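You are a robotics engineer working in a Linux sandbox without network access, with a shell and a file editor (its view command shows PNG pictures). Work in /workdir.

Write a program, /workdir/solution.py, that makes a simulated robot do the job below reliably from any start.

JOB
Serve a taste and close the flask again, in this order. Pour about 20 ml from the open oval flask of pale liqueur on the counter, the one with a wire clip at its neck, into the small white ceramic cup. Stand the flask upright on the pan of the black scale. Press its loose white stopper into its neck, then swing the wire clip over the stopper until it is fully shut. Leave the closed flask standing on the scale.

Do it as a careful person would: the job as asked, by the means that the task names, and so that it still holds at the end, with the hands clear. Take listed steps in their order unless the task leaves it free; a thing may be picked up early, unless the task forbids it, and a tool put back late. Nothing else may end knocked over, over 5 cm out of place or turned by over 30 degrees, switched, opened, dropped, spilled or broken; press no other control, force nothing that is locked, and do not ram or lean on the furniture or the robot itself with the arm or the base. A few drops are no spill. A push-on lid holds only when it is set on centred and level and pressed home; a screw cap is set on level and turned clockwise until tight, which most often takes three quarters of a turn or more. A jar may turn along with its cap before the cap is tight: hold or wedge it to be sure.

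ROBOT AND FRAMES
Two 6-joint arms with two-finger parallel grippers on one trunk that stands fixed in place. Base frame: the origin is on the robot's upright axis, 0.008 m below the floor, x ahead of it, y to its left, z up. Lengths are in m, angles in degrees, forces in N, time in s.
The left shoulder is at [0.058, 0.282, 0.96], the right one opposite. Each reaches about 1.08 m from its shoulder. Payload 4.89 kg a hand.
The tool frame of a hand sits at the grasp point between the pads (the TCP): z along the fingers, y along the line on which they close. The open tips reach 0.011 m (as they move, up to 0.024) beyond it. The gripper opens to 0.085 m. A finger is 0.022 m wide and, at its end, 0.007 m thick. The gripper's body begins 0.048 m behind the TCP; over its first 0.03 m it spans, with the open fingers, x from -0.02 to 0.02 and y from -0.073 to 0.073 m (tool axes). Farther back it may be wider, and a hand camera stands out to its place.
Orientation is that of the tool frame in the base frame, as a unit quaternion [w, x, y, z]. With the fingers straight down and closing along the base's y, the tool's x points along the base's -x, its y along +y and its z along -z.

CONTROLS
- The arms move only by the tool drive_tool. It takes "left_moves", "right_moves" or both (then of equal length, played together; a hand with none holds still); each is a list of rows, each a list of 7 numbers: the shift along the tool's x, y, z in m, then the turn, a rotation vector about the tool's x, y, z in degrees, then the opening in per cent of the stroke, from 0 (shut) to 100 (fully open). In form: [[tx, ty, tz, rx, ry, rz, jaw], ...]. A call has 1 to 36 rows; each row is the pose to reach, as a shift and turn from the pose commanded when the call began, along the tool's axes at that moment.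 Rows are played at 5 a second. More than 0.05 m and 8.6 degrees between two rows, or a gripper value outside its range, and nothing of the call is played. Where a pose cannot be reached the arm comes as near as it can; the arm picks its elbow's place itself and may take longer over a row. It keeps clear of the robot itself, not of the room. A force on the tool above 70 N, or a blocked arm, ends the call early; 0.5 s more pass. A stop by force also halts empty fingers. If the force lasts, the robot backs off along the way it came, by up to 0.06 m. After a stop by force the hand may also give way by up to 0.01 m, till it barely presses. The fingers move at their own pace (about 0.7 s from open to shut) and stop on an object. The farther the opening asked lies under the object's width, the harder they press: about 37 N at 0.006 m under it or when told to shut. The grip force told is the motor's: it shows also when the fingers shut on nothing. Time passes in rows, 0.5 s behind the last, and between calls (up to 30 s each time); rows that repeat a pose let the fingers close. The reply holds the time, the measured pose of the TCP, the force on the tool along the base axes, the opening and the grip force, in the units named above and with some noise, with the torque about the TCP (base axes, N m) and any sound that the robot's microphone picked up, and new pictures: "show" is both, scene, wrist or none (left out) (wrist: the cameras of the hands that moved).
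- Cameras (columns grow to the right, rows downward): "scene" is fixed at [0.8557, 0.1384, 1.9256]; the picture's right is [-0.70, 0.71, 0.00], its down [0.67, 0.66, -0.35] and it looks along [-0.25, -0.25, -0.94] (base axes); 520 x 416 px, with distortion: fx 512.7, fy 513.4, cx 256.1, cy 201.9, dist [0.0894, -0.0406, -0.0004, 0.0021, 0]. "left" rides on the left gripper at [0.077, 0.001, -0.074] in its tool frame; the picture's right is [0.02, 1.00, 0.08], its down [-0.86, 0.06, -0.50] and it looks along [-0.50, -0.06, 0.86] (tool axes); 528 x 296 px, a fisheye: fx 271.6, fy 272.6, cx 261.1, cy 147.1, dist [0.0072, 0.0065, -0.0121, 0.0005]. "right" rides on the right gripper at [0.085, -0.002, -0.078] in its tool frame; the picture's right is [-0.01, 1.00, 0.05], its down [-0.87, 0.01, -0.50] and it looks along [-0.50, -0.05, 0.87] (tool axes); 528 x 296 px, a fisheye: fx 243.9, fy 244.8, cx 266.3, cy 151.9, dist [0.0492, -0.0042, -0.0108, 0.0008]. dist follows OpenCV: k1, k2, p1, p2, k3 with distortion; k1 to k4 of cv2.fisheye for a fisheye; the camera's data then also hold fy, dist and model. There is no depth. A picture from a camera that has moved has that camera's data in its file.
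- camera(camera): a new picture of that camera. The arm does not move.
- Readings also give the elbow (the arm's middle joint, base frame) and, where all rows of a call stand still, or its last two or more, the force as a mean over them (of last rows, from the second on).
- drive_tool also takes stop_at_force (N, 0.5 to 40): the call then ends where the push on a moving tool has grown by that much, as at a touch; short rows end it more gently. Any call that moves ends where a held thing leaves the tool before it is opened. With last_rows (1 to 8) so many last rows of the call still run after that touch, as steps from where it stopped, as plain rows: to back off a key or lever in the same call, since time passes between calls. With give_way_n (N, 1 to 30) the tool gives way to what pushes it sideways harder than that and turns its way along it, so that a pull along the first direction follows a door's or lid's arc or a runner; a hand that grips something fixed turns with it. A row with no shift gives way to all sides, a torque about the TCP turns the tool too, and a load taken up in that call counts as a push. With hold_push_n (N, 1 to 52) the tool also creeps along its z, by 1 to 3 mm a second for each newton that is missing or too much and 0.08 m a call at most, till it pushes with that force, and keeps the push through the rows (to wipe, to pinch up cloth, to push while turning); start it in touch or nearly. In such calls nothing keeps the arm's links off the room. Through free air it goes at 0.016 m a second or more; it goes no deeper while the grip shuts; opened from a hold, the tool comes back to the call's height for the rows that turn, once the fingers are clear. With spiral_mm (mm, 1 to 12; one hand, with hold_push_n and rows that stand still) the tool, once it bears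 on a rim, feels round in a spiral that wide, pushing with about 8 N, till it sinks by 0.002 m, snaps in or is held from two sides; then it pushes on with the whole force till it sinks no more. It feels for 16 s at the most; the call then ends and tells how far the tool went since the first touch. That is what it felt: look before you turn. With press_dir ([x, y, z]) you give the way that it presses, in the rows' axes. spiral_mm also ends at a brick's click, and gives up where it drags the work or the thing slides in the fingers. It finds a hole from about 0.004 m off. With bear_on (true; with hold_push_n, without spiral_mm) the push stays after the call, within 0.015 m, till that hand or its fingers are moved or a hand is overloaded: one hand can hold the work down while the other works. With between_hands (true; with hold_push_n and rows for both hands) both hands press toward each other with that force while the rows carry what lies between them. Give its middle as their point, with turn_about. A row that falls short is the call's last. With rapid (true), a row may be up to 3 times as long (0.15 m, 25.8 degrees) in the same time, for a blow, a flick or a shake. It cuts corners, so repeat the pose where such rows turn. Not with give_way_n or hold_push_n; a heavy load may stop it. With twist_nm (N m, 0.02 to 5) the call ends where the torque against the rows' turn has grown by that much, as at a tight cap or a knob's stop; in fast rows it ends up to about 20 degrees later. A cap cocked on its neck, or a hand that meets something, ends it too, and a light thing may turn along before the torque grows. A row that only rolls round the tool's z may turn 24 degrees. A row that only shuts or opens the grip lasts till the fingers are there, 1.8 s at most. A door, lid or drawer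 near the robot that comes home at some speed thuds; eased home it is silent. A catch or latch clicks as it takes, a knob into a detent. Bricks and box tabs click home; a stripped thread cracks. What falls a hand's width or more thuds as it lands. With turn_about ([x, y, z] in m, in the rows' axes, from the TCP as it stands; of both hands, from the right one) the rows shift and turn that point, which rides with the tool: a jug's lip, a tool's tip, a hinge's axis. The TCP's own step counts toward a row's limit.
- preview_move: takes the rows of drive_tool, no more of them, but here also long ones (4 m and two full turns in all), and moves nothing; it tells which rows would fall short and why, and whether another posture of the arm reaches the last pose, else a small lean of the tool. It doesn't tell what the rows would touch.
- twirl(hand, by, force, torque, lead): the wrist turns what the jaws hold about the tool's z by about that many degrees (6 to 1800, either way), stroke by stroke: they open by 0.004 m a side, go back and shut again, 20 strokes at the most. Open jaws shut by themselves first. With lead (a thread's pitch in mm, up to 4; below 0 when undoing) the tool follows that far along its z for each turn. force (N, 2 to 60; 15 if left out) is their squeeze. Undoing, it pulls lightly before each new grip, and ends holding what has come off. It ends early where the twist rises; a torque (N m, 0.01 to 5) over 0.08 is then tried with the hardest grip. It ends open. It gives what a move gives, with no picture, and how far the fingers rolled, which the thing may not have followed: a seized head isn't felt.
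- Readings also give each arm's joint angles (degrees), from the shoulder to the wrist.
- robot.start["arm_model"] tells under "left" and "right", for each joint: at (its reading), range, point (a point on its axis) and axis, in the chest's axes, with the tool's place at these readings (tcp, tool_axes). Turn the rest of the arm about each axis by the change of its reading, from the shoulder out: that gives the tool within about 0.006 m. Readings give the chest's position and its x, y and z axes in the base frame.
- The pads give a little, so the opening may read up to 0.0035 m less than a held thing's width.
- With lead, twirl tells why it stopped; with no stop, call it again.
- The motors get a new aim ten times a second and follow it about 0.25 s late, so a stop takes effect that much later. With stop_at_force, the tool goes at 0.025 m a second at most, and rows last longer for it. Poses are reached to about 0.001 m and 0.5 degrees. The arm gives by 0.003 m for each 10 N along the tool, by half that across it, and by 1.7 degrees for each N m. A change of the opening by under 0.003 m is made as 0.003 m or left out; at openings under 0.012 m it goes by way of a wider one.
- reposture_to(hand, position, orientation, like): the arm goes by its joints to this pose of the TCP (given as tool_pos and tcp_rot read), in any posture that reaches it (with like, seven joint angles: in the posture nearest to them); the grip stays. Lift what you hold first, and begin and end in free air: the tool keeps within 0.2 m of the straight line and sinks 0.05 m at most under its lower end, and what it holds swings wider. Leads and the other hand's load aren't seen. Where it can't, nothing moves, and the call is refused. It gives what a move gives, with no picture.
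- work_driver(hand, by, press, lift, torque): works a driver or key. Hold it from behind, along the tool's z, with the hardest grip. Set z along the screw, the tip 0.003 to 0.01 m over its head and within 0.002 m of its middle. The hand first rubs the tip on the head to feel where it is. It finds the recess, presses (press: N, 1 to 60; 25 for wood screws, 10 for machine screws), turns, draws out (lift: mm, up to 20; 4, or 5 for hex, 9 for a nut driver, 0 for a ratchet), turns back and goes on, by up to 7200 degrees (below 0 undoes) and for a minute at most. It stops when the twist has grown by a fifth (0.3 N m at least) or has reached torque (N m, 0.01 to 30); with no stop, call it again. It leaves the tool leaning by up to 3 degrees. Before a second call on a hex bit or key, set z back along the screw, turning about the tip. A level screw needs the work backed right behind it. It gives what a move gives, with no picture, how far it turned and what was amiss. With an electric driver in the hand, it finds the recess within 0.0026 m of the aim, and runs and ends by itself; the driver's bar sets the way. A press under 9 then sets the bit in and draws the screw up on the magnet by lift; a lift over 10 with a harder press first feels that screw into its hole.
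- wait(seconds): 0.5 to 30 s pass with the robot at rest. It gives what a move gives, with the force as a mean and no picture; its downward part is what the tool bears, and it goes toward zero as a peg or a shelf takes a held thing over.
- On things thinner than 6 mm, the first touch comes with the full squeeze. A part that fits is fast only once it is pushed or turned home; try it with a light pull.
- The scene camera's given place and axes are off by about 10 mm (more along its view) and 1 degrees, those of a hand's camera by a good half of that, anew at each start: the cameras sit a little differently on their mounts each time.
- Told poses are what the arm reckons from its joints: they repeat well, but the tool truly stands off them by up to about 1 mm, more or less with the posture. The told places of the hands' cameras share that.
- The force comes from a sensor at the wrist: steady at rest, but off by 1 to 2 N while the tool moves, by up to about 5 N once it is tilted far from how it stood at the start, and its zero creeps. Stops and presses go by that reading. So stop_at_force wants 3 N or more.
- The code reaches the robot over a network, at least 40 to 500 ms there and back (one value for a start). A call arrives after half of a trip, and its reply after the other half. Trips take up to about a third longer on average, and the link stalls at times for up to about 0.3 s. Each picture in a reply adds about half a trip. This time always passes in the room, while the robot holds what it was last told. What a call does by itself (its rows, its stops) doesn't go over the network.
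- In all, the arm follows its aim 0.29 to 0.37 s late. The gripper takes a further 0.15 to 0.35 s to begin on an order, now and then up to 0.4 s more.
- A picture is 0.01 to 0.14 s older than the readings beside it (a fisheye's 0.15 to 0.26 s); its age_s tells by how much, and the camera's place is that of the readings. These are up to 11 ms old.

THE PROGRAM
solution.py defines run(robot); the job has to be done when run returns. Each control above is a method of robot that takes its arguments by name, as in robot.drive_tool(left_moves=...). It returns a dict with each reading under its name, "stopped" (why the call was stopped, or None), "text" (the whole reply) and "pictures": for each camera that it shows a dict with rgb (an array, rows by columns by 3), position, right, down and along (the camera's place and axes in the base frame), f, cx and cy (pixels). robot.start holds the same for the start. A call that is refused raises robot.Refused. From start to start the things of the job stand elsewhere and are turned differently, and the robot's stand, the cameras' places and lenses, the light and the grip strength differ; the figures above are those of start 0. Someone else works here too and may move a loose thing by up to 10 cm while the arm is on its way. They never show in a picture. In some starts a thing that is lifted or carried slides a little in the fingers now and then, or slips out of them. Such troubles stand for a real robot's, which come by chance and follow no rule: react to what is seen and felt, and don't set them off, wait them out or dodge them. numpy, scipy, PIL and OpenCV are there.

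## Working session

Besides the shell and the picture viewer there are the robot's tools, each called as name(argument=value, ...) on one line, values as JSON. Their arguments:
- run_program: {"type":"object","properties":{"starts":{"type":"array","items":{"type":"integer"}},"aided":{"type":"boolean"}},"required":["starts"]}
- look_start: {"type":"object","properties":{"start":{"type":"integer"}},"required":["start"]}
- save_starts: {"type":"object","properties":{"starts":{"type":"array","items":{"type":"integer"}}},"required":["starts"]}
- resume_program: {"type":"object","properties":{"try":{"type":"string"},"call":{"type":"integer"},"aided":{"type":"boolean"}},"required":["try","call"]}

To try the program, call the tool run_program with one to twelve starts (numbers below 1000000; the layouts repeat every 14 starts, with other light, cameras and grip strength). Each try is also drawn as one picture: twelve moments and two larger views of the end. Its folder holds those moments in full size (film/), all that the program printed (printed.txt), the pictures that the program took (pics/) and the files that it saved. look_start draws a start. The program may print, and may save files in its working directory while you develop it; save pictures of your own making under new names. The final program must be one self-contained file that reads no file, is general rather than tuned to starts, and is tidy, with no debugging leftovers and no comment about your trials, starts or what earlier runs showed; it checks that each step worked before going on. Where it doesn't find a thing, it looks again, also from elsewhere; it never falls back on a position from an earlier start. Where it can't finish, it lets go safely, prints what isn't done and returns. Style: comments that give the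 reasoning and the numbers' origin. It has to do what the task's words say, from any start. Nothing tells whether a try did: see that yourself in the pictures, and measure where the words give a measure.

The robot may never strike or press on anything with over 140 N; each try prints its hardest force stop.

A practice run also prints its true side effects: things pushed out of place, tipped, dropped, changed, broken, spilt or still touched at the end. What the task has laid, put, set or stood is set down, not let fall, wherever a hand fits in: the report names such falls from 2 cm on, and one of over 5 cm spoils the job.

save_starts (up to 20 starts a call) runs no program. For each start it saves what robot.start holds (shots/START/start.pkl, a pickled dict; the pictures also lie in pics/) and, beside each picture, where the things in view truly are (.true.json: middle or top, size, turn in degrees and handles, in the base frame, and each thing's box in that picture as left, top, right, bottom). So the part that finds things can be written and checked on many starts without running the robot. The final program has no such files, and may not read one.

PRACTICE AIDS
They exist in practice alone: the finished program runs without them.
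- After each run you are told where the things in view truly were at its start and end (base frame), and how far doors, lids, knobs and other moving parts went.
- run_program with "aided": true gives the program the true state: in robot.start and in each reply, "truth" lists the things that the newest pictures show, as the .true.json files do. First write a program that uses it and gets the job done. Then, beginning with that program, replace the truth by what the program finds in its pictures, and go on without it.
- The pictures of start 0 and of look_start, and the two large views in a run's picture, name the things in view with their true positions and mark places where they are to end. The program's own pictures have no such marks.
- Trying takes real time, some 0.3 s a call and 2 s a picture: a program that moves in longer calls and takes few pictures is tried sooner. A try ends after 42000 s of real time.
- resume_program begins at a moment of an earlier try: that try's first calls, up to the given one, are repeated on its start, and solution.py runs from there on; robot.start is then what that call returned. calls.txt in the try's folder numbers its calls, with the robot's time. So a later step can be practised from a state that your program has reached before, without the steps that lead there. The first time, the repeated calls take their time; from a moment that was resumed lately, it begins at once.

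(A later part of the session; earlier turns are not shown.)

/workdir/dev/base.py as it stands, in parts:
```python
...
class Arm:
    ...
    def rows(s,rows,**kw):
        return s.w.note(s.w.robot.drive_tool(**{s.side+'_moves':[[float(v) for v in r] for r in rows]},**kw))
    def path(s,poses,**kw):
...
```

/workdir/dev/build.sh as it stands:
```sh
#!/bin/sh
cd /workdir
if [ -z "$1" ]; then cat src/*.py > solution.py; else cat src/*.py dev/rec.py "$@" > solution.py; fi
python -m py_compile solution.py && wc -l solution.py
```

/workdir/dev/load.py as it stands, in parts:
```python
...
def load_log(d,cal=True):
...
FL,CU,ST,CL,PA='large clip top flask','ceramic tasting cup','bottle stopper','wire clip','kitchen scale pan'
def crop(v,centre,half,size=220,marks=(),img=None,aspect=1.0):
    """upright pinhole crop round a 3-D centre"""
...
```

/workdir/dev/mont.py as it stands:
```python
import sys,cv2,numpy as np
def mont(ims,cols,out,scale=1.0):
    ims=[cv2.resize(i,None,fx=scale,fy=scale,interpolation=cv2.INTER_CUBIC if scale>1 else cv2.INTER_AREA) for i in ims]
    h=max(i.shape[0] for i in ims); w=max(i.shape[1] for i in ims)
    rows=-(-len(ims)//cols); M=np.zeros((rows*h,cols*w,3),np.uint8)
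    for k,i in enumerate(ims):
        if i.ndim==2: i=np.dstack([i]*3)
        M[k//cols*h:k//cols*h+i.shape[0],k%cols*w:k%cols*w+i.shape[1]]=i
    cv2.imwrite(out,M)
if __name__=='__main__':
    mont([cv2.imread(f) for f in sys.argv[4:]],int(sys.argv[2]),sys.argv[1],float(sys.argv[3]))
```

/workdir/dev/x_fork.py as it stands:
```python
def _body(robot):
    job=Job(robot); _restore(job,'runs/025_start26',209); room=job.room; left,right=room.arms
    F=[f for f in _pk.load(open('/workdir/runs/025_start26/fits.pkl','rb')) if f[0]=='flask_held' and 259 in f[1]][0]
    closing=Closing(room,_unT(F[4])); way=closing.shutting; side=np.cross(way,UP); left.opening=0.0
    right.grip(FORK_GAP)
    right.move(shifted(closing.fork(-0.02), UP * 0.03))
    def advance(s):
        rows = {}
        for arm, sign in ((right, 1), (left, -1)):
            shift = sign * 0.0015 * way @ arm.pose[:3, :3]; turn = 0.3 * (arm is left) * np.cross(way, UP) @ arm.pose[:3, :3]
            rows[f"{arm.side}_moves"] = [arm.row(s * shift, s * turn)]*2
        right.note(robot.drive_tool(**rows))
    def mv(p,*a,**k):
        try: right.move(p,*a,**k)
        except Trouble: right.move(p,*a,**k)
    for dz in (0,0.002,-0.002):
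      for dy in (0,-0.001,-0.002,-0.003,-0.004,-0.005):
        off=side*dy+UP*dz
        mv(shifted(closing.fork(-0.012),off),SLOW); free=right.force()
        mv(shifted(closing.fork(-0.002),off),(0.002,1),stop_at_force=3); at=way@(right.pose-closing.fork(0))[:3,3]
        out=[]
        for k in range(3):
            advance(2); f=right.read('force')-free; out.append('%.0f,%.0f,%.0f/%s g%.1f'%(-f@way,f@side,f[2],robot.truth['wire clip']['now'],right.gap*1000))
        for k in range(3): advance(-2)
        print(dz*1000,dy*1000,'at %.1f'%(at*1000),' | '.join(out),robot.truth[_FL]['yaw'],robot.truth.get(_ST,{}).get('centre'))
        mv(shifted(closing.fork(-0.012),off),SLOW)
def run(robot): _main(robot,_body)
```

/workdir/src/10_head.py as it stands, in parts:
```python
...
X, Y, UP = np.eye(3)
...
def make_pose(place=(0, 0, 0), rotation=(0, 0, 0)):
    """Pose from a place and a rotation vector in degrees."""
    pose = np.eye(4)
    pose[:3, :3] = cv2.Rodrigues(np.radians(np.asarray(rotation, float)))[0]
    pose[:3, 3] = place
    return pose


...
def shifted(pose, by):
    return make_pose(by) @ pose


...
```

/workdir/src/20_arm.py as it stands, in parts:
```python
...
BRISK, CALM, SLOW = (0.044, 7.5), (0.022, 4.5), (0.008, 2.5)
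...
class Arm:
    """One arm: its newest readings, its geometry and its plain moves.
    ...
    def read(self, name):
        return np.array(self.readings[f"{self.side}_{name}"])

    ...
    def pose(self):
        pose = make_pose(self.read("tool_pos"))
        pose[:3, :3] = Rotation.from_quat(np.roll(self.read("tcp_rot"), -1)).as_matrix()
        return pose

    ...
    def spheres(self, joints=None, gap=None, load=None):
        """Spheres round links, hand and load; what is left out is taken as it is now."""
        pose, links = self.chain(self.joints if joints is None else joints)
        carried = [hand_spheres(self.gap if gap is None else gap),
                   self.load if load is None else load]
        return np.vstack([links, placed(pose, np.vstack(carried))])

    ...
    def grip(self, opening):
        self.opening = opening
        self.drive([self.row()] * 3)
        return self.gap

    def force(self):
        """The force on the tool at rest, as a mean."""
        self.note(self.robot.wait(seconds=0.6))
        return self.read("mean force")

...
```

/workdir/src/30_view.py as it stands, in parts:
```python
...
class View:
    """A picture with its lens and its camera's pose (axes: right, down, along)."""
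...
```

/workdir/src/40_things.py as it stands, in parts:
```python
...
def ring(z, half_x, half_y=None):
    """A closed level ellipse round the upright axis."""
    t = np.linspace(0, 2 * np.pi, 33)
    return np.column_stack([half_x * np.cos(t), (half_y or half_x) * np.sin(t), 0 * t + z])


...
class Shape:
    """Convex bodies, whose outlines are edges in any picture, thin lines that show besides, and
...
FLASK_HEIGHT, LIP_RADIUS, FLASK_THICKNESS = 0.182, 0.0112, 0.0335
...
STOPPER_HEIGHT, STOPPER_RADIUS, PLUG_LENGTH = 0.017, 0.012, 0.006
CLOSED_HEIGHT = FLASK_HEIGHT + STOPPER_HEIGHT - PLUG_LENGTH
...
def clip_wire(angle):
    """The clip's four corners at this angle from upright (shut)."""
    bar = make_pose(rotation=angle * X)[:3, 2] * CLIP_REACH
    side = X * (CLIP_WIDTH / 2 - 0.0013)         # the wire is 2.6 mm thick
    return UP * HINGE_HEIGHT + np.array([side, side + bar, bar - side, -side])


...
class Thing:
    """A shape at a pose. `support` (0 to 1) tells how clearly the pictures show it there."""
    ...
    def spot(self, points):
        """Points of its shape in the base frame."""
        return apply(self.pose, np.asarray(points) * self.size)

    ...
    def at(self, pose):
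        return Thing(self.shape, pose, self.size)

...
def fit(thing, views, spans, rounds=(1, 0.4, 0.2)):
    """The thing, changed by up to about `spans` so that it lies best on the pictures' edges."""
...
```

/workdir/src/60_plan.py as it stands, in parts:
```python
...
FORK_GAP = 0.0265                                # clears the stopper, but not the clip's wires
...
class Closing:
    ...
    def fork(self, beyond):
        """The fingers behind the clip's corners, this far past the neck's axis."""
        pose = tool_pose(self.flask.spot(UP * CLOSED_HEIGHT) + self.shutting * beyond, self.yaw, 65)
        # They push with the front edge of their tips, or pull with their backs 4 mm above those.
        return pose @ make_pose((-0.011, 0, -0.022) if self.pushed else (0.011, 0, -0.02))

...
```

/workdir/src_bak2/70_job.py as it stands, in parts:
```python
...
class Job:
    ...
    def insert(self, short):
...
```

resume_program(try="025_start26", call=259, aided=true)

```text
start 26: the program ran to its end; ended at 857 s after 183 calls; force stops 0; side effects: stock clip is still touched; picture: runs/026_start26/film.png
truly, at the start (base frame, m): large clip top flask middle [0.596, -0.073, 0.938], turned -73.0 degrees; ceramic tasting cup middle [0.58, 0.057, 0.876], turned 160.0 degrees; kitchen scale pan top [0.777, -0.293, 0.865], turned -94.0 degrees; wire clip middle [0.571, -0.081, 1.005], turned to 85.0 degrees (shut 0.0, open 85.0); kitchen scale tare button middle [0.669, -0.34, 0.866], slid to -0.0 (shut 0.0, open 0.002)
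truly, at the end (base frame, m): large clip top flask middle [0.775, -0.295, 0.958], turned -44.0 degrees; ceramic tasting cup middle [0.58, 0.057, 0.876], turned 160.0 degrees; kitchen scale pan top [0.777, -0.293, 0.865], turned -94.0 degrees; wire clip middle [0.775, -0.295, 1.048], turned to 5.6 degrees (shut 0.0, open 85.0); bottle stopper middle [0.776, -0.294, 1.051], turned -62.0 degrees; kitchen scale middle [0.759, -0.291, 0.856], turned -94.0 degrees; kitchen scale tare button middle [0.669, -0.34, 0.866], slid to -0.0 (shut 0.0, open 0.002); funnel middle [0.832, -0.487, 0.91], turned -99.0 degrees; screw cap middle [0.83, -0.614, 1.007], turned -97.0 degrees; measuring jug middle [1.003, -0.477, 0.92], turned 132.0 degrees; certificate card middle [0.9, -0.032, 0.847], its own corners [[0.86, 0.03, 0.847], [0.865, -0.097, 0.847], [0.941, -0.094, 0.847], [0.936, 0.033, 0.847]], 100% lying open; empty refill bottle middle [0.83, -0.614, 0.93], turned -97.0 degrees; ink pad middle [1.067, -0.158, 0.855], turned -86.0 degrees; second top base unit drawer middle [0.763, -0.483, 0.732], slid to 0.0 (shut 0.0, open 0.475); lemon sweets bag middle [1.195, -0.237, 0.95], turned -91.0 degrees
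truly, parts that move: wire clip turns from 0 (shut) to 85 (open) degrees: 85 at the start, 4 to 85 on the way, 5.6 at the end; kitchen scale tare button slides from 0 (shut) to 2 (open) mm: -0 at the start, -0 to -0 on the way, -0 at the end; top base unit drawer slides from 0 (shut) to 475 (open) mm: 0 at the start, 0 to 0 on the way, 0 at the end; second top base unit drawer slides from 0 (shut) to 475 (open) mm: 0 at the start, 0 to 0 on the way, 0 at the end; second base unit drawer slides from 0 (shut) to 475 (open) mm: 0 at the start, 0 to 0 on the way, 0 at the end; second second base unit drawer slides from 0 (shut) to 475 (open) mm: 0 at the start, 0 to 0 on the way, 0 at the end
0 0 at -3.1 8,0,-1/5.4 g26.8 | 15,-1,-0/5.0 g26.8 | 21,-1,1/4.8 g26.8 -44.0 [0.774, -0.293, 1.05]
0 -1.0 at -2.6 9,-1,1/5.1 g26.8 | 15,-2,1/4.6 g26.8 | 22,-2,1/4.1 g26.8 -44.0 [0.774, -0.292, 1.05]
0 -2.0 at -2.5 9,-0,1/5.1 g26.8 | 15,-1,2/4.6 g26.8 | 23,-1,2/4.1 g26.8 -44.0 [0.775, -0.292, 1.05]
0 -3.0 at -2.2 6,0,-0/5.2 g26.8 | 14,-2,1/4.7 g26.8 | 22,-3,2/4.1 g26.8 -44.0 [0.775, -0.293, 1.05]
0 -4.0 at -2.3 8,-0,2/5.1 g26.8 | 14,-1,1/4.6 g26.8 | 21,-2,1/4.2 g26.8 -44.0 [0.775, -0.293, 1.05]
0 -5.0 at -2.3 6,1,-0/5.2 g26.8 | 13,-0,0/4.7 g26.8 | 20,-1,0/4.2 g26.8 -44.0 [0.775, -0.293, 1.051]
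2.0 0 at -2.3 8,-1,0/5.4 g26.8 | 15,-1,1/5.1 g26.8 | 22,-2,1/4.9 g27.2 -44.0 [0.775, -0.293, 1.051]
2.0 -1.0 at -2.2 8,-1,1/5.1 g26.8 | 15,-2,1/4.5 g26.8 | 23,-2,1/4.0 g27.2 -44.0 [0.775, -0.293, 1.051]
2.0 -2.0 at -1.8 8,-1,1/5.0 g26.8 | 13,-1,2/4.6 g26.8 | 22,-2,2/4.0 g26.8 -44.0 [0.775, -0.293, 1.051]
2.0 -3.0 at -2.1 7,-0,1/5.2 g26.8 | 14,-0,1/4.7 g26.8 | 21,-1,2/4.1 g26.8 -44.0 [0.775, -0.293, 1.051]
2.0 -4.0 at -2.4 6,-0,-0/5.1 g26.4 | 13,-1,0/4.6 g26.8 | 20,-2,1/4.1 g26.8 -44.0 [0.775, -0.293, 1.051]
2.0 -5.0 at -1.7 6,-1,1/5.5 g26.8 | 14,-1,2/5.0 g27.2 | 20,-2,1/4.6 g27.2 -44.0 [0.775, -0.293, 1.052]
-2.0 0 at -1.9 6,1,0/5.2 g26.8 | 14,-0,-0/4.7 g26.8 | 20,0,1/4.3 g26.8 -44.0 [0.775, -0.294, 1.051]
-2.0 -1.0 at -2.2 8,-2,-0/5.1 g26.8 | 13,-2,-1/4.7 g26.8 | 20,-2,1/4.3 g26.8 -44.0 [0.776, -0.293, 1.052]
-2.0 -2.0 at -2.5 8,-0,-1/5.2 g26.8 | 15,-2,0/4.7 g26.8 | 21,-2,2/4.3 g26.8 -44.0 [0.776, -0.294, 1.051]
-2.0 -3.0 at -2.2 7,1,-0/5.2 g26.4 | 14,-1,0/4.8 g26.8 | 20,-1,1/4.3 g26.8 -44.0 [0.776, -0.294, 1.052]
-2.0 -4.0 at -1.8 8,-1,1/5.3 g26.8 | 14,-2,-0/5.0 g27.2 | 20,-3,-0/4.8 g27.6 -44.0 [0.776, -0.294, 1.052]
-2.0 -5.0 at -2.5 7,-0,-0/5.6 g26.8 | 12,-1,-0/5.2 g26.8 | 17,-1,-0/5.0 g27.2 -44.0 [0.775, -0.294, 1.051]
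```

```bash
cd /workdir && export OMP_NUM_THREADS=1; cat > /tmp/e4.py <<'E'
import sys; sys.path.insert(0,'dev')
from load import *
ims=[]
for d in sys.argv[1:]:
    views,cams,h,truth,log=load_log(d); V={v.k:v for v in views}
    for who,ks,t0,sp,t1,sup in pickle.load(open(d+'/fits.pkl','rb')):
        v=V[ks[-1]]
        if who=='flask_held' and v.truth[CL]['now']<8:
            s=Shape.__new__(Shape); s.__dict__.update(t1[0]); fl=Thing(s,*t1[1:]); f0=Thing(s,*t0[1:])
            top=Shape('top',[[ring(z, STOPPER_RADIUS) for z in (FLASK_HEIGHT + 0.001, CLOSED_HEIGHT)]],[clip_wire(5)],[(0,0,0,0)])
            r=fit(Thing(top,fl.pose,fl.size),[v],(0.005,0,0,0,0,0,0)); r2=fit(Thing(top,fl.pose,fl.size),[V[k] for k in ks],(0.005,0.004,0.003,0,0,0,0))
            tr=np.array(v.truth[CL]['handles'][0]); e=lambda t:np.round((t.spot(clip_wire(v.truth[CL]['now'])[1:3].mean(0))-tr)@fl.pose[:3,:3]*1000,1)
            print(d[5:],ks,'before',e(f0),'all',e(fl),'top',e(r),'%.2f'%r.support,'top2',e(r2),'%.2f'%r2.support)
            ims.append(crop(v,tr,0.035,200,[(fl.spot(top.points),(0,0,255)),(r.spot(top.points),(0,255,0))]))
ims+=[ims[0]*0]*(-len(ims)%5)
cv2.imwrite('pics/m.png',np.vstack([np.hstack(ims[i:i+5]) for i in range(0,len(ims),5)]))
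E
python /tmp/e4.py runs/025_start{26,29,21,34} runs/024_start{14,18,24} runs/023_start{15,16,21}
```

```text
025_start26 [258, 259] before [ 1.6  0.5 -0.1] all [ 3.3 -1.9 -0.1] top [ 1.3 -1.9 -0.1] 0.31 top2 [ 3.3 -1.9 -0.1] 0.32
025_start26 [322, 323] before [ 1.  -0.3  0.1] all [ 1.1 -0.4  0. ] top [ 1.1 -0.4  0. ] 0.20 top2 [ 1.5 -1.1  0.5] 0.29
025_start26 [401, 402] before [1.4 0.3 0.1] all [ 2.  -0.2  0. ] top [ 2.  -0.2  0. ] 0.12 top2 [ 2.5 -0.7  0.1] 0.25
025_start29 [333, 334] before [ 0.1 -1.2 -0.4] all [-3.5 -1.6 -0.4] top [-0.3 -1.6 -0.4] 0.23 top2 [-0.4 -1.6 -2.4] 0.33
025_start29 [433, 434] before [-0.1  0.  -0.9] all [ 1.  -0.1 -0.9] top [-0.5 -0.1 -0.9] 0.20 top2 [-0.   0.5 -2. ] 0.22
025_start29 [610, 611] before [ 0.1 -0.1 -1.4] all [-0.7 -1.  -1.5] top [ 0.6 -1.  -1.5] 0.24 top2 [ 0.3 -1.  -2.7] 0.35
025_start21 [257, 258] before [ 1.1  2.3 -0.5] all [ 1.1  2.1 -0.6] top [ 1.1  2.1 -0.6] 0.17 top2 [ 0.2  2.  -1.4] 0.30
025_start34 [220, 221] before [ 0.2 -0.2 -0.4] all [-1.  -0.5 -0.4] top [ 1.  -0.5 -0.4] 0.05 top2 [ 0.1  2.8 -0.9] 0.32
024_start14 [175, 176] before [ 0.1  1.8 -0.2] all [ 0.3  0.9 -0.2] top [ 0.4  0.9 -0.2] 0.21 top2 [ 0.6  0.2 -0.6] 0.30
024_start18 [246, 247] before [ 1.  -1.7  0.5] all [-0.  -0.4  0.5] top [ 0.9 -0.4  0.5] 0.09 top2 [ 0.6 -0.4  1.3] 0.29
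024_start24 [355, 356] before [ 0.3  0.4 -1.2] all [ 0.2  0.6 -1.2] top [ 0.5  0.6 -1.2] 0.30 top2 [ 0.2  0.3 -1.2] 0.38
023_start15 [213, 214] before [ 1.   0.3 -0.7] all [ 0.9 -0.3 -0.8] top [ 0.5 -0.3 -0.8] 0.38 top2 [ 0.8 -0.9 -0.4] 0.33
023_start16 [174, 175] before [ 0.8 -0.6 -0.7] all [-0.1 -0.  -0.7] top [ 0.3 -0.  -0.7] 0.36 top2 [ 0.2  0.  -0.5] 0.34
023_start21 [176, 177] before [-0.4 -2.  -0.9] all [-1.6 -3.2 -1. ] top [ 0.7 -3.2 -1. ] 0.12 top2 [ 1.  -3.  -2.7] 0.40
```

View /workdir/pics/m.png

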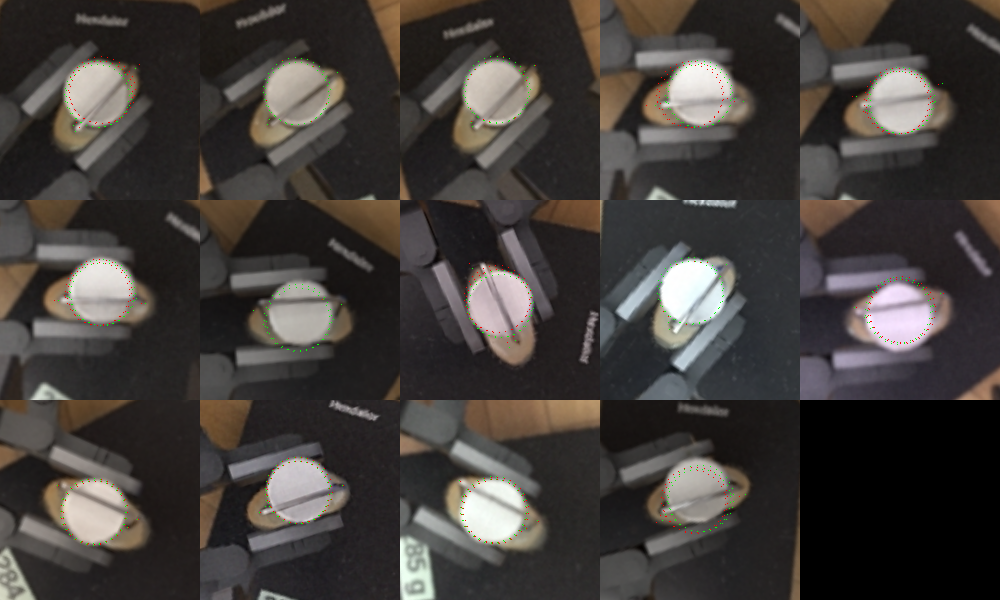

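```bash
cd /workdir && export OMP_NUM_THREADS=1; cat > /tmp/e5.py <<'E'
import sys; sys.path.insert(0,'dev')
from load import *
ims=[]; R=[]
for d in sys.argv[1:]:
    views,cams,h,truth,log=load_log(d); V={v.k:v for v in views}
    for who,ks,t0,sp,t1,sup in pickle.load(open(d+'/fits.pkl','rb')):
        v=V[ks[-1]]
        if who=='flask_held':
            s=Shape.__new__(Shape); s.__dict__.update(t1[0]); fl=Thing(s,*t1[1:],sup); f0=Thing(s,*t0[1:])
            v2=View(v.camera,log[v.k][2]['pictures']['right'],Arm(None,'right',v.rd).spheres())
            ang=v.truth[CL]['now']; plugged=len(s.bodies)>1
            top=Shape('top',[[ring(z, STOPPER_RADIUS) for z in (FLASK_HEIGHT + 0.001, CLOSED_HEIGHT)]] if plugged else [],[clip_wire(ang)]+([] if plugged else [ring(FLASK_HEIGHT - 0.001, LIP_RADIUS - 0.0015)]),[(0,0,0,0)])
            A=[f0,fl,fit(f0,[V[ks[0]],v2],sp),fit(f0,[V[ks[0]],v2],(0.004,0.004,0,0,0,4,0)),fit(f0,[v2],(0.004,0.004,0,0,0,4,0)),fit(Thing(top,f0.pose,f0.size),[v2],(0.004,0.004,0,0,0,4,0))]
            if plugged and ST in v.truth: tr=np.array(v.truth[ST]['centre']); P=UP*0.1845
            else: tr=np.array(v.truth[CL]['handles'][0])+make_pose(rotation=UP*v.truth[FL]['yaw'])[:3,1]*0.0404*f0.size; P=UP*0.156
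            E=[((t.spot(P)-tr)@fl.pose[:3,:3]*1000)[:2] for t in A]
            R.append((plugged+(ang<8),E,[t.support for t in A]))
            if not plugged: ims.append(crop(v,tr,0.045,200,[(fl.spot(top.points),(0,0,255)),(A[-1].spot(top.points),(0,255,0))]))
for kind in range(3):
    E=np.array([r[1] for r in R if r[0]==kind]); S=np.array([r[2] for r in R if r[0]==kind]); print(kind,len(E))
    for i,n in enumerate('before old nomask notilt rightonly top'.split()): print('  %-9s'%n,'rms',np.sqrt((E[:,i]**2).mean(0)).round(1),'max',np.abs(E[:,i]).max(0).round(1),'sup %.2f %.2f'%(S[:,i].min(),S[:,i].mean()))
ims+=[ims[0]*0]*(-len(ims)%5)
cv2.imwrite('pics/m.png',np.vstack([np.hstack(ims[i:i+5]) for i in range(0,min(15,len(ims)),5)]))
E
python /tmp/e5.py runs/025_start{26,29,21,34} runs/024_start{14,18,24,20,21} runs/023_start{15,16,21} runs/025_start31
```

```text
0 17
  before    rms [0.9 1. ] max [2.6 2.7] sup 0.00 0.00
  old       rms [0.9 1.5] max [2.2 4.5] sup 0.12 0.23
  nomask    rms [0.9 1. ] max [2.2 2.7] sup 0.13 0.21
  notilt    rms [1.  1.1] max [2.2 2.7] sup 0.12 0.19
  rightonly rms [0.8 0.7] max [2.1 1.3] sup 0.21 0.29
  top       rms [0.9 2.2] max [2.2 3.9] sup 0.20 0.31
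1 21
  before    rms [0.7 1.1] max [1.5 3.5] sup 0.00 0.00
  old       rms [0.8 1.4] max [2.3 3.1] sup 0.17 0.28
  nomask    rms [0.8 1.3] max [2.3 2.6] sup 0.18 0.27
  notilt    rms [0.7 1.3] max [1.3 2.6] sup 0.16 0.26
  rightonly rms [0.7 1.1] max [1.3 2.1] sup 0.34 0.42
  top       rms [0.7 0.9] max [1.3 2.3] sup 0.36 0.49
2 14
  before    rms [1.1 1. ] max [2.3 2.4] sup 0.00 0.00
  old       rms [1.7 1.3] max [3.9 3.9] sup 0.27 0.34
  nomask    rms [1.3 1.2] max [2.9 3.3] sup 0.19 0.29
  notilt    rms [1.1 0.8] max [2.7 1.5] sup 0.14 0.27
  rightonly rms [0.9 0.9] max [2.  2.7] sup 0.23 0.32
  top       rms [1.  1.1] max [1.9 3.1] sup 0.35 0.41
```

View /workdir/pics/m.png

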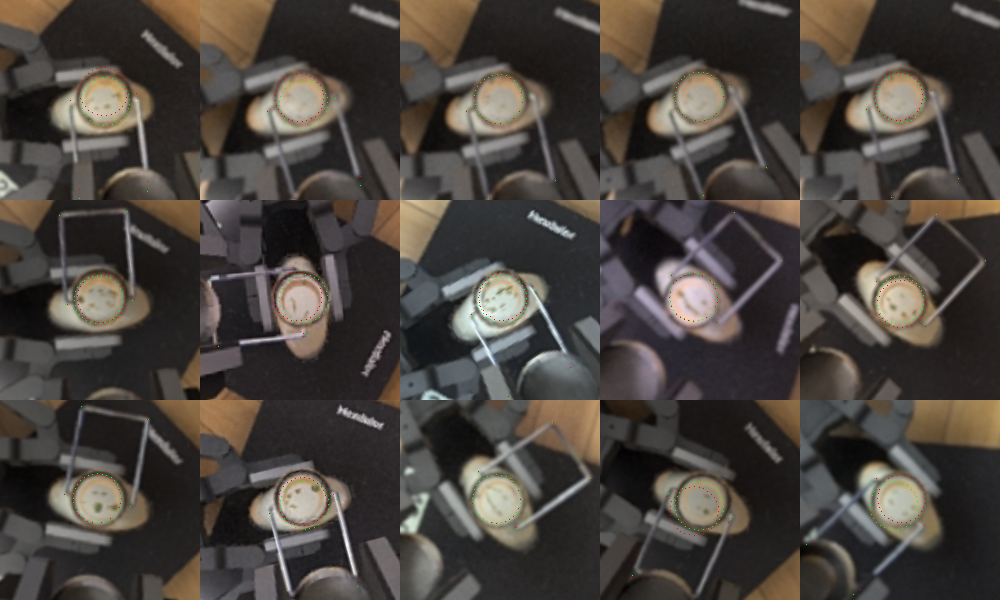

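```bash
cd /workdir && export OMP_NUM_THREADS=1; python - <<'E'
s=open('dev/x_fork.py').read()
i=s.index('    for dz in'); j=s.index('def run(')
s=s[:i]+'''    for dz in (0,0.002):
      for dy in (0,-0.0015,-0.0035,-0.005):
        off=side*dy+UP*dz
        mv(shifted(closing.fork(-0.012),off),SLOW); free=right.force()
        mv(shifted(closing.fork(-0.003),off),(0.002,1),stop_at_force=3)
        out=[]; right.grip(0.018)
        for k in range(3):
            f=right.force()-free; at=(right.pose-closing.fork(0))[:3,3]
            out.append('%.1f,%.1f,%.1f g%.1f at %.1f %.1f'%(-f@way,f@side,f[2],right.gap*1000,at@way*1000,at@side*1000))
            mv(shifted(right.pose,side*0.0005*(f@side)),SLOW)
        right.grip(FORK_GAP); at=(right.pose-closing.fork(0))[:3,3]
        for k in range(3): advance(2)
        f=right.read('force')-free; out.append('-> %.1f %.0fN/%s'%(at@side*1000,-f@way,robot.truth['wire clip']['now']))
        for k in range(3): advance(-2)
        print(dz*1000,dy*1000,' | '.join(out),robot.truth[_FL]['yaw'],robot.truth.get(_ST,{}).get('centre'))
        mv(shifted(closing.fork(-0.012),off),SLOW)
'''+s[j:]
open('dev/x_fork2.py','w').write(s)
E
dev/build.sh dev/x_fork2.py
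```

```text
1789 solution.py
```

resume_program(try="025_start26", call=259, aided=true)

```text
start 26: the program ran to its end; ended at 803 s after 147 calls; force stops 0; side effects: stock clip is still touched; picture: runs/027_start26/film.png
truly, at the start (base frame, m): large clip top flask middle [0.596, -0.073, 0.938], turned -73.0 degrees; ceramic tasting cup middle [0.58, 0.057, 0.876], turned 160.0 degrees; kitchen scale pan top [0.777, -0.293, 0.865], turned -94.0 degrees; wire clip middle [0.571, -0.081, 1.005], turned to 85.0 degrees (shut 0.0, open 85.0); kitchen scale tare button middle [0.669, -0.34, 0.866], slid to -0.0 (shut 0.0, open 0.002)
truly, at the end (base frame, m): large clip top flask middle [0.774, -0.295, 0.956], turned -44.0 degrees; ceramic tasting cup middle [0.58, 0.057, 0.876], turned 160.0 degrees; wire clip middle [0.774, -0.296, 1.047], turned to 5.6 degrees (shut 0.0, open 85.0); bottle stopper middle [0.775, -0.294, 1.05], turned -62.0 degrees; kitchen scale middle [0.759, -0.291, 0.856], turned -94.0 degrees; kitchen scale tare button middle [0.669, -0.34, 0.866], slid to -0.0 (shut 0.0, open 0.002); funnel middle [0.832, -0.487, 0.91], turned -99.0 degrees; screw cap middle [0.83, -0.614, 1.007], turned -97.0 degrees; measuring jug middle [1.003, -0.477, 0.92], turned 132.0 degrees; certificate card middle [0.9, -0.032, 0.847], its own corners [[0.86, 0.03, 0.847], [0.865, -0.097, 0.847], [0.941, -0.094, 0.847], [0.936, 0.033, 0.847]], 100% lying open; empty refill bottle middle [0.83, -0.614, 0.93], turned -97.0 degrees; ink pad middle [1.067, -0.158, 0.855], turned -86.0 degrees; second top base unit drawer middle [0.763, -0.483, 0.732], slid to 0.0 (shut 0.0, open 0.475); lemon sweets bag middle [1.195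, -0.237, 0.95], turned -91.0 degrees
truly, parts that move: wire clip turns from 0 (shut) to 85 (open) degrees: 85 at the start, 4 to 85 on the way, 5.6 at the end; kitchen scale tare button slides from 0 (shut) to 2 (open) mm: -0 at the start, -0 to -0 on the way, -0 at the end; second top base unit drawer slides from 0 (shut) to 475 (open) mm: 0 at the start, 0 to 0 on the way, 0 at the end
0 0 1.5,-4.2,1.7 g20.4 at -3.6 -1.9 | 0.9,-1.9,2.0 g20.4 at -3.7 -2.4 | 1.7,0.9,1.8 g20.4 at -3.4 -3.1 | -> -2.9 22N/4.1 -44.0 [0.774, -0.293, 1.05]
0 -1.5 1.2,-3.6,2.2 g20.0 at -3.1 -2.6 | 2.7,0.3,0.7 g20.0 at -3.2 -3.2 | 2.7,0.2,0.7 g20.0 at -3.2 -3.3 | -> -3.3 22N/4.1 -43.0 [0.774, -0.293, 1.05]
0 -3.5 1.5,1.0,-0.3 g19.6 at -3.4 -3.7 | 1.4,0.9,-0.3 g19.6 at -3.4 -3.7 | 2.9,-0.6,-0.0 g19.6 at -3.0 -2.9 | -> -2.7 22N/4.1 -44.0 [0.774, -0.293, 1.05]
0 -5.0 -0.3,3.1,0.1 g20.0 at -3.5 -3.9 | -0.2,1.3,0.2 g20.0 at -3.1 -3.3 | 0.0,0.6,0.2 g20.0 at -3.0 -3.1 | -> -3.2 22N/4.1 -44.0 [0.774, -0.294, 1.05]
2.0 0 1.9,0.6,-0.5 g19.2 at -3.1 -1.8 | 1.7,0.6,-0.4 g19.2 at -3.1 -1.8 | 1.7,0.7,-0.4 g19.2 at -3.1 -1.8 | -> -0.8 22N/4.0 -44.0 [0.775, -0.294, 1.05]
2.0 -1.5 -0.0,0.5,0.2 g20.0 at -2.7 -1.9 | -0.1,0.5,0.2 g20.0 at -2.8 -1.9 | -0.0,0.4,0.2 g19.6 at -2.8 -1.9 | -> -1.9 22N/4.1 -44.0 [0.775, -0.294, 1.05]
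2.0 -3.5 0.9,2.7,0.5 g18.0 at -4.0 -2.9 | 1.2,0.0,0.8 g18.0 at -3.1 -2.2 | 2.1,0.7,1.9 g18.0 at -3.5 -2.1 | -> -2.2 19N/4.2 -44.0 [0.775, -0.294, 1.05]
2.0 -5.0 1.0,4.8,0.2 g18.0 at -2.7 -3.8 | 1.2,1.0,2.1 g18.0 at -2.7 -2.3 | 1.1,1.1,2.2 g18.0 at -2.7 -2.3 | -> -1.8 20N/4.1 -44.0 [0.776, -0.294, 1.05]
```

```bash
cd /workdir && export OMP_NUM_THREADS=1; cat > /tmp/e6.py <<'E'
import sys; sys.path.insert(0,'dev')
from load import *
views,cams,h,truth,log=load_log('runs/025_start31'); rows=[]
for c,lo,hi in (([0.814,-0.086,0.865],0,195),([0.776,-0.068,0.865],198,222),([0.79,-0.317,0.885],253,273)):
    vs=[v for v in views if lo<=v.k<=hi and v.at(v.clear,np.array([c]))[0]>0.9]; vs=sorted(vs,key=lambda v:math.dist(v.place,c))[:7]
    print([(v.k,v.name,round(math.dist(v.place,c),2)) for v in vs])
    ims=[crop(v,c,0.025,140) for v in vs]; rows.append(np.hstack(ims+[ims[0]*0]*(7-len(ims))))
ims=[]
for k in (226,227,228,277,278,279,283):
    v=min(views,key=lambda v:abs(v.k-k-1)); print(v.k,v.name,end='; '); ims.append(crop(v,v.truth[ST]['centre'],0.025,140))
rows.append(np.hstack(ims))
cv2.imwrite('pics/m.png',np.vstack(rows))
E
python /tmp/e6.py
```

```text
[(191, 'right', 0.16), (188, 'right', 0.19), (22, 'right', 0.4), (123, 'left', 0.4), (159, 'left', 0.4), (183, 'right', 0.4), (98, 'right', 0.4)]
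[(219, 'right', 0.16), (216, 'right', 0.19), (211, 'right', 0.39), (208, 'right', 0.4), (206, 'right', 0.46), (204, 'right', 0.51), (202, 'scene', 1.09)]
[(270, 'right', 0.16), (267, 'right', 0.19), (259, 'right', 0.35), (261, 'right', 0.42), (257, 'right', 0.51), (263, 'right', 0.51), (255, 'scene', 1.13)]
229 left; 229 left; 229 left; 278 left; 279 right; 280 scene; 284 left; 
```

View /workdir/pics/m.png

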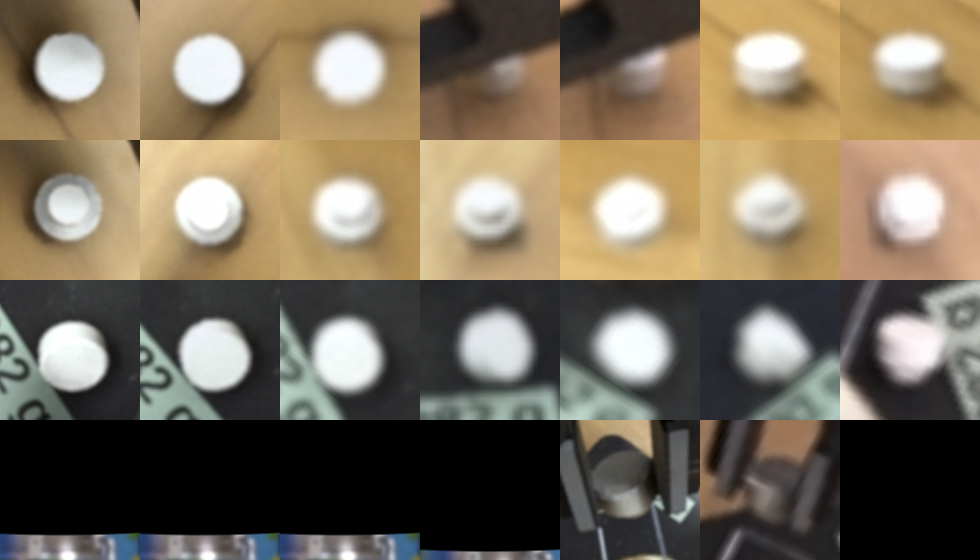

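```bash
cd /workdir && cat runs/02[45]*/debug.txt | grep ' sup ' | awk '{for(i=1;i<=NF;i++) if($i=="sup") print $2,($2=="clip"?"":$3),$(i+1)}' | python -c "
import sys,collections,numpy as np
D=collections.defaultdict(list)
for l in sys.stdin: w=l.split(); D[' '.join(w[:-1])].append(float(w[-1]))
for k,v in sorted(D.items()): print(k,len(v),sorted(v)[:6],np.median(v))"
```

```text
clip 45 [0.28, 0.28, 0.29, 0.3, 0.3, 0.3] 0.33
confirm cup 18 [0.01, 0.01, 0.01, 0.02, 0.02, 0.51] 0.55
confirm flask 125 [0.2, 0.22, 0.22, 0.23, 0.23, 0.23] 0.32
confirm scale 25 [0.48, 0.48, 0.49, 0.49, 0.5, 0.5] 0.52
confirm stopper 24 [0.5, 0.52, 0.53, 0.53, 0.53, 0.54] 0.575
find cup 11 [0.32, 0.34, 0.38, 0.39, 0.4, 0.43] 0.43
find flask 14 [0.28, 0.29, 0.32, 0.34, 0.34, 0.34] 0.345
find scale 11 [0.5, 0.51, 0.51, 0.51, 0.52, 0.53] 0.53
find stopper 13 [0.55, 0.55, 0.56, 0.56, 0.59, 0.59] 0.59
flask_held flask 43 [0.12, 0.13, 0.13, 0.14, 0.18, 0.19] 0.28
plug stopper 11 [0.3, 0.38, 0.43, 0.43, 0.48, 0.48] 0.48
track_flask flask 1292 [0.02, 0.02, 0.02, 0.03, 0.03, 0.03] 0.14
```

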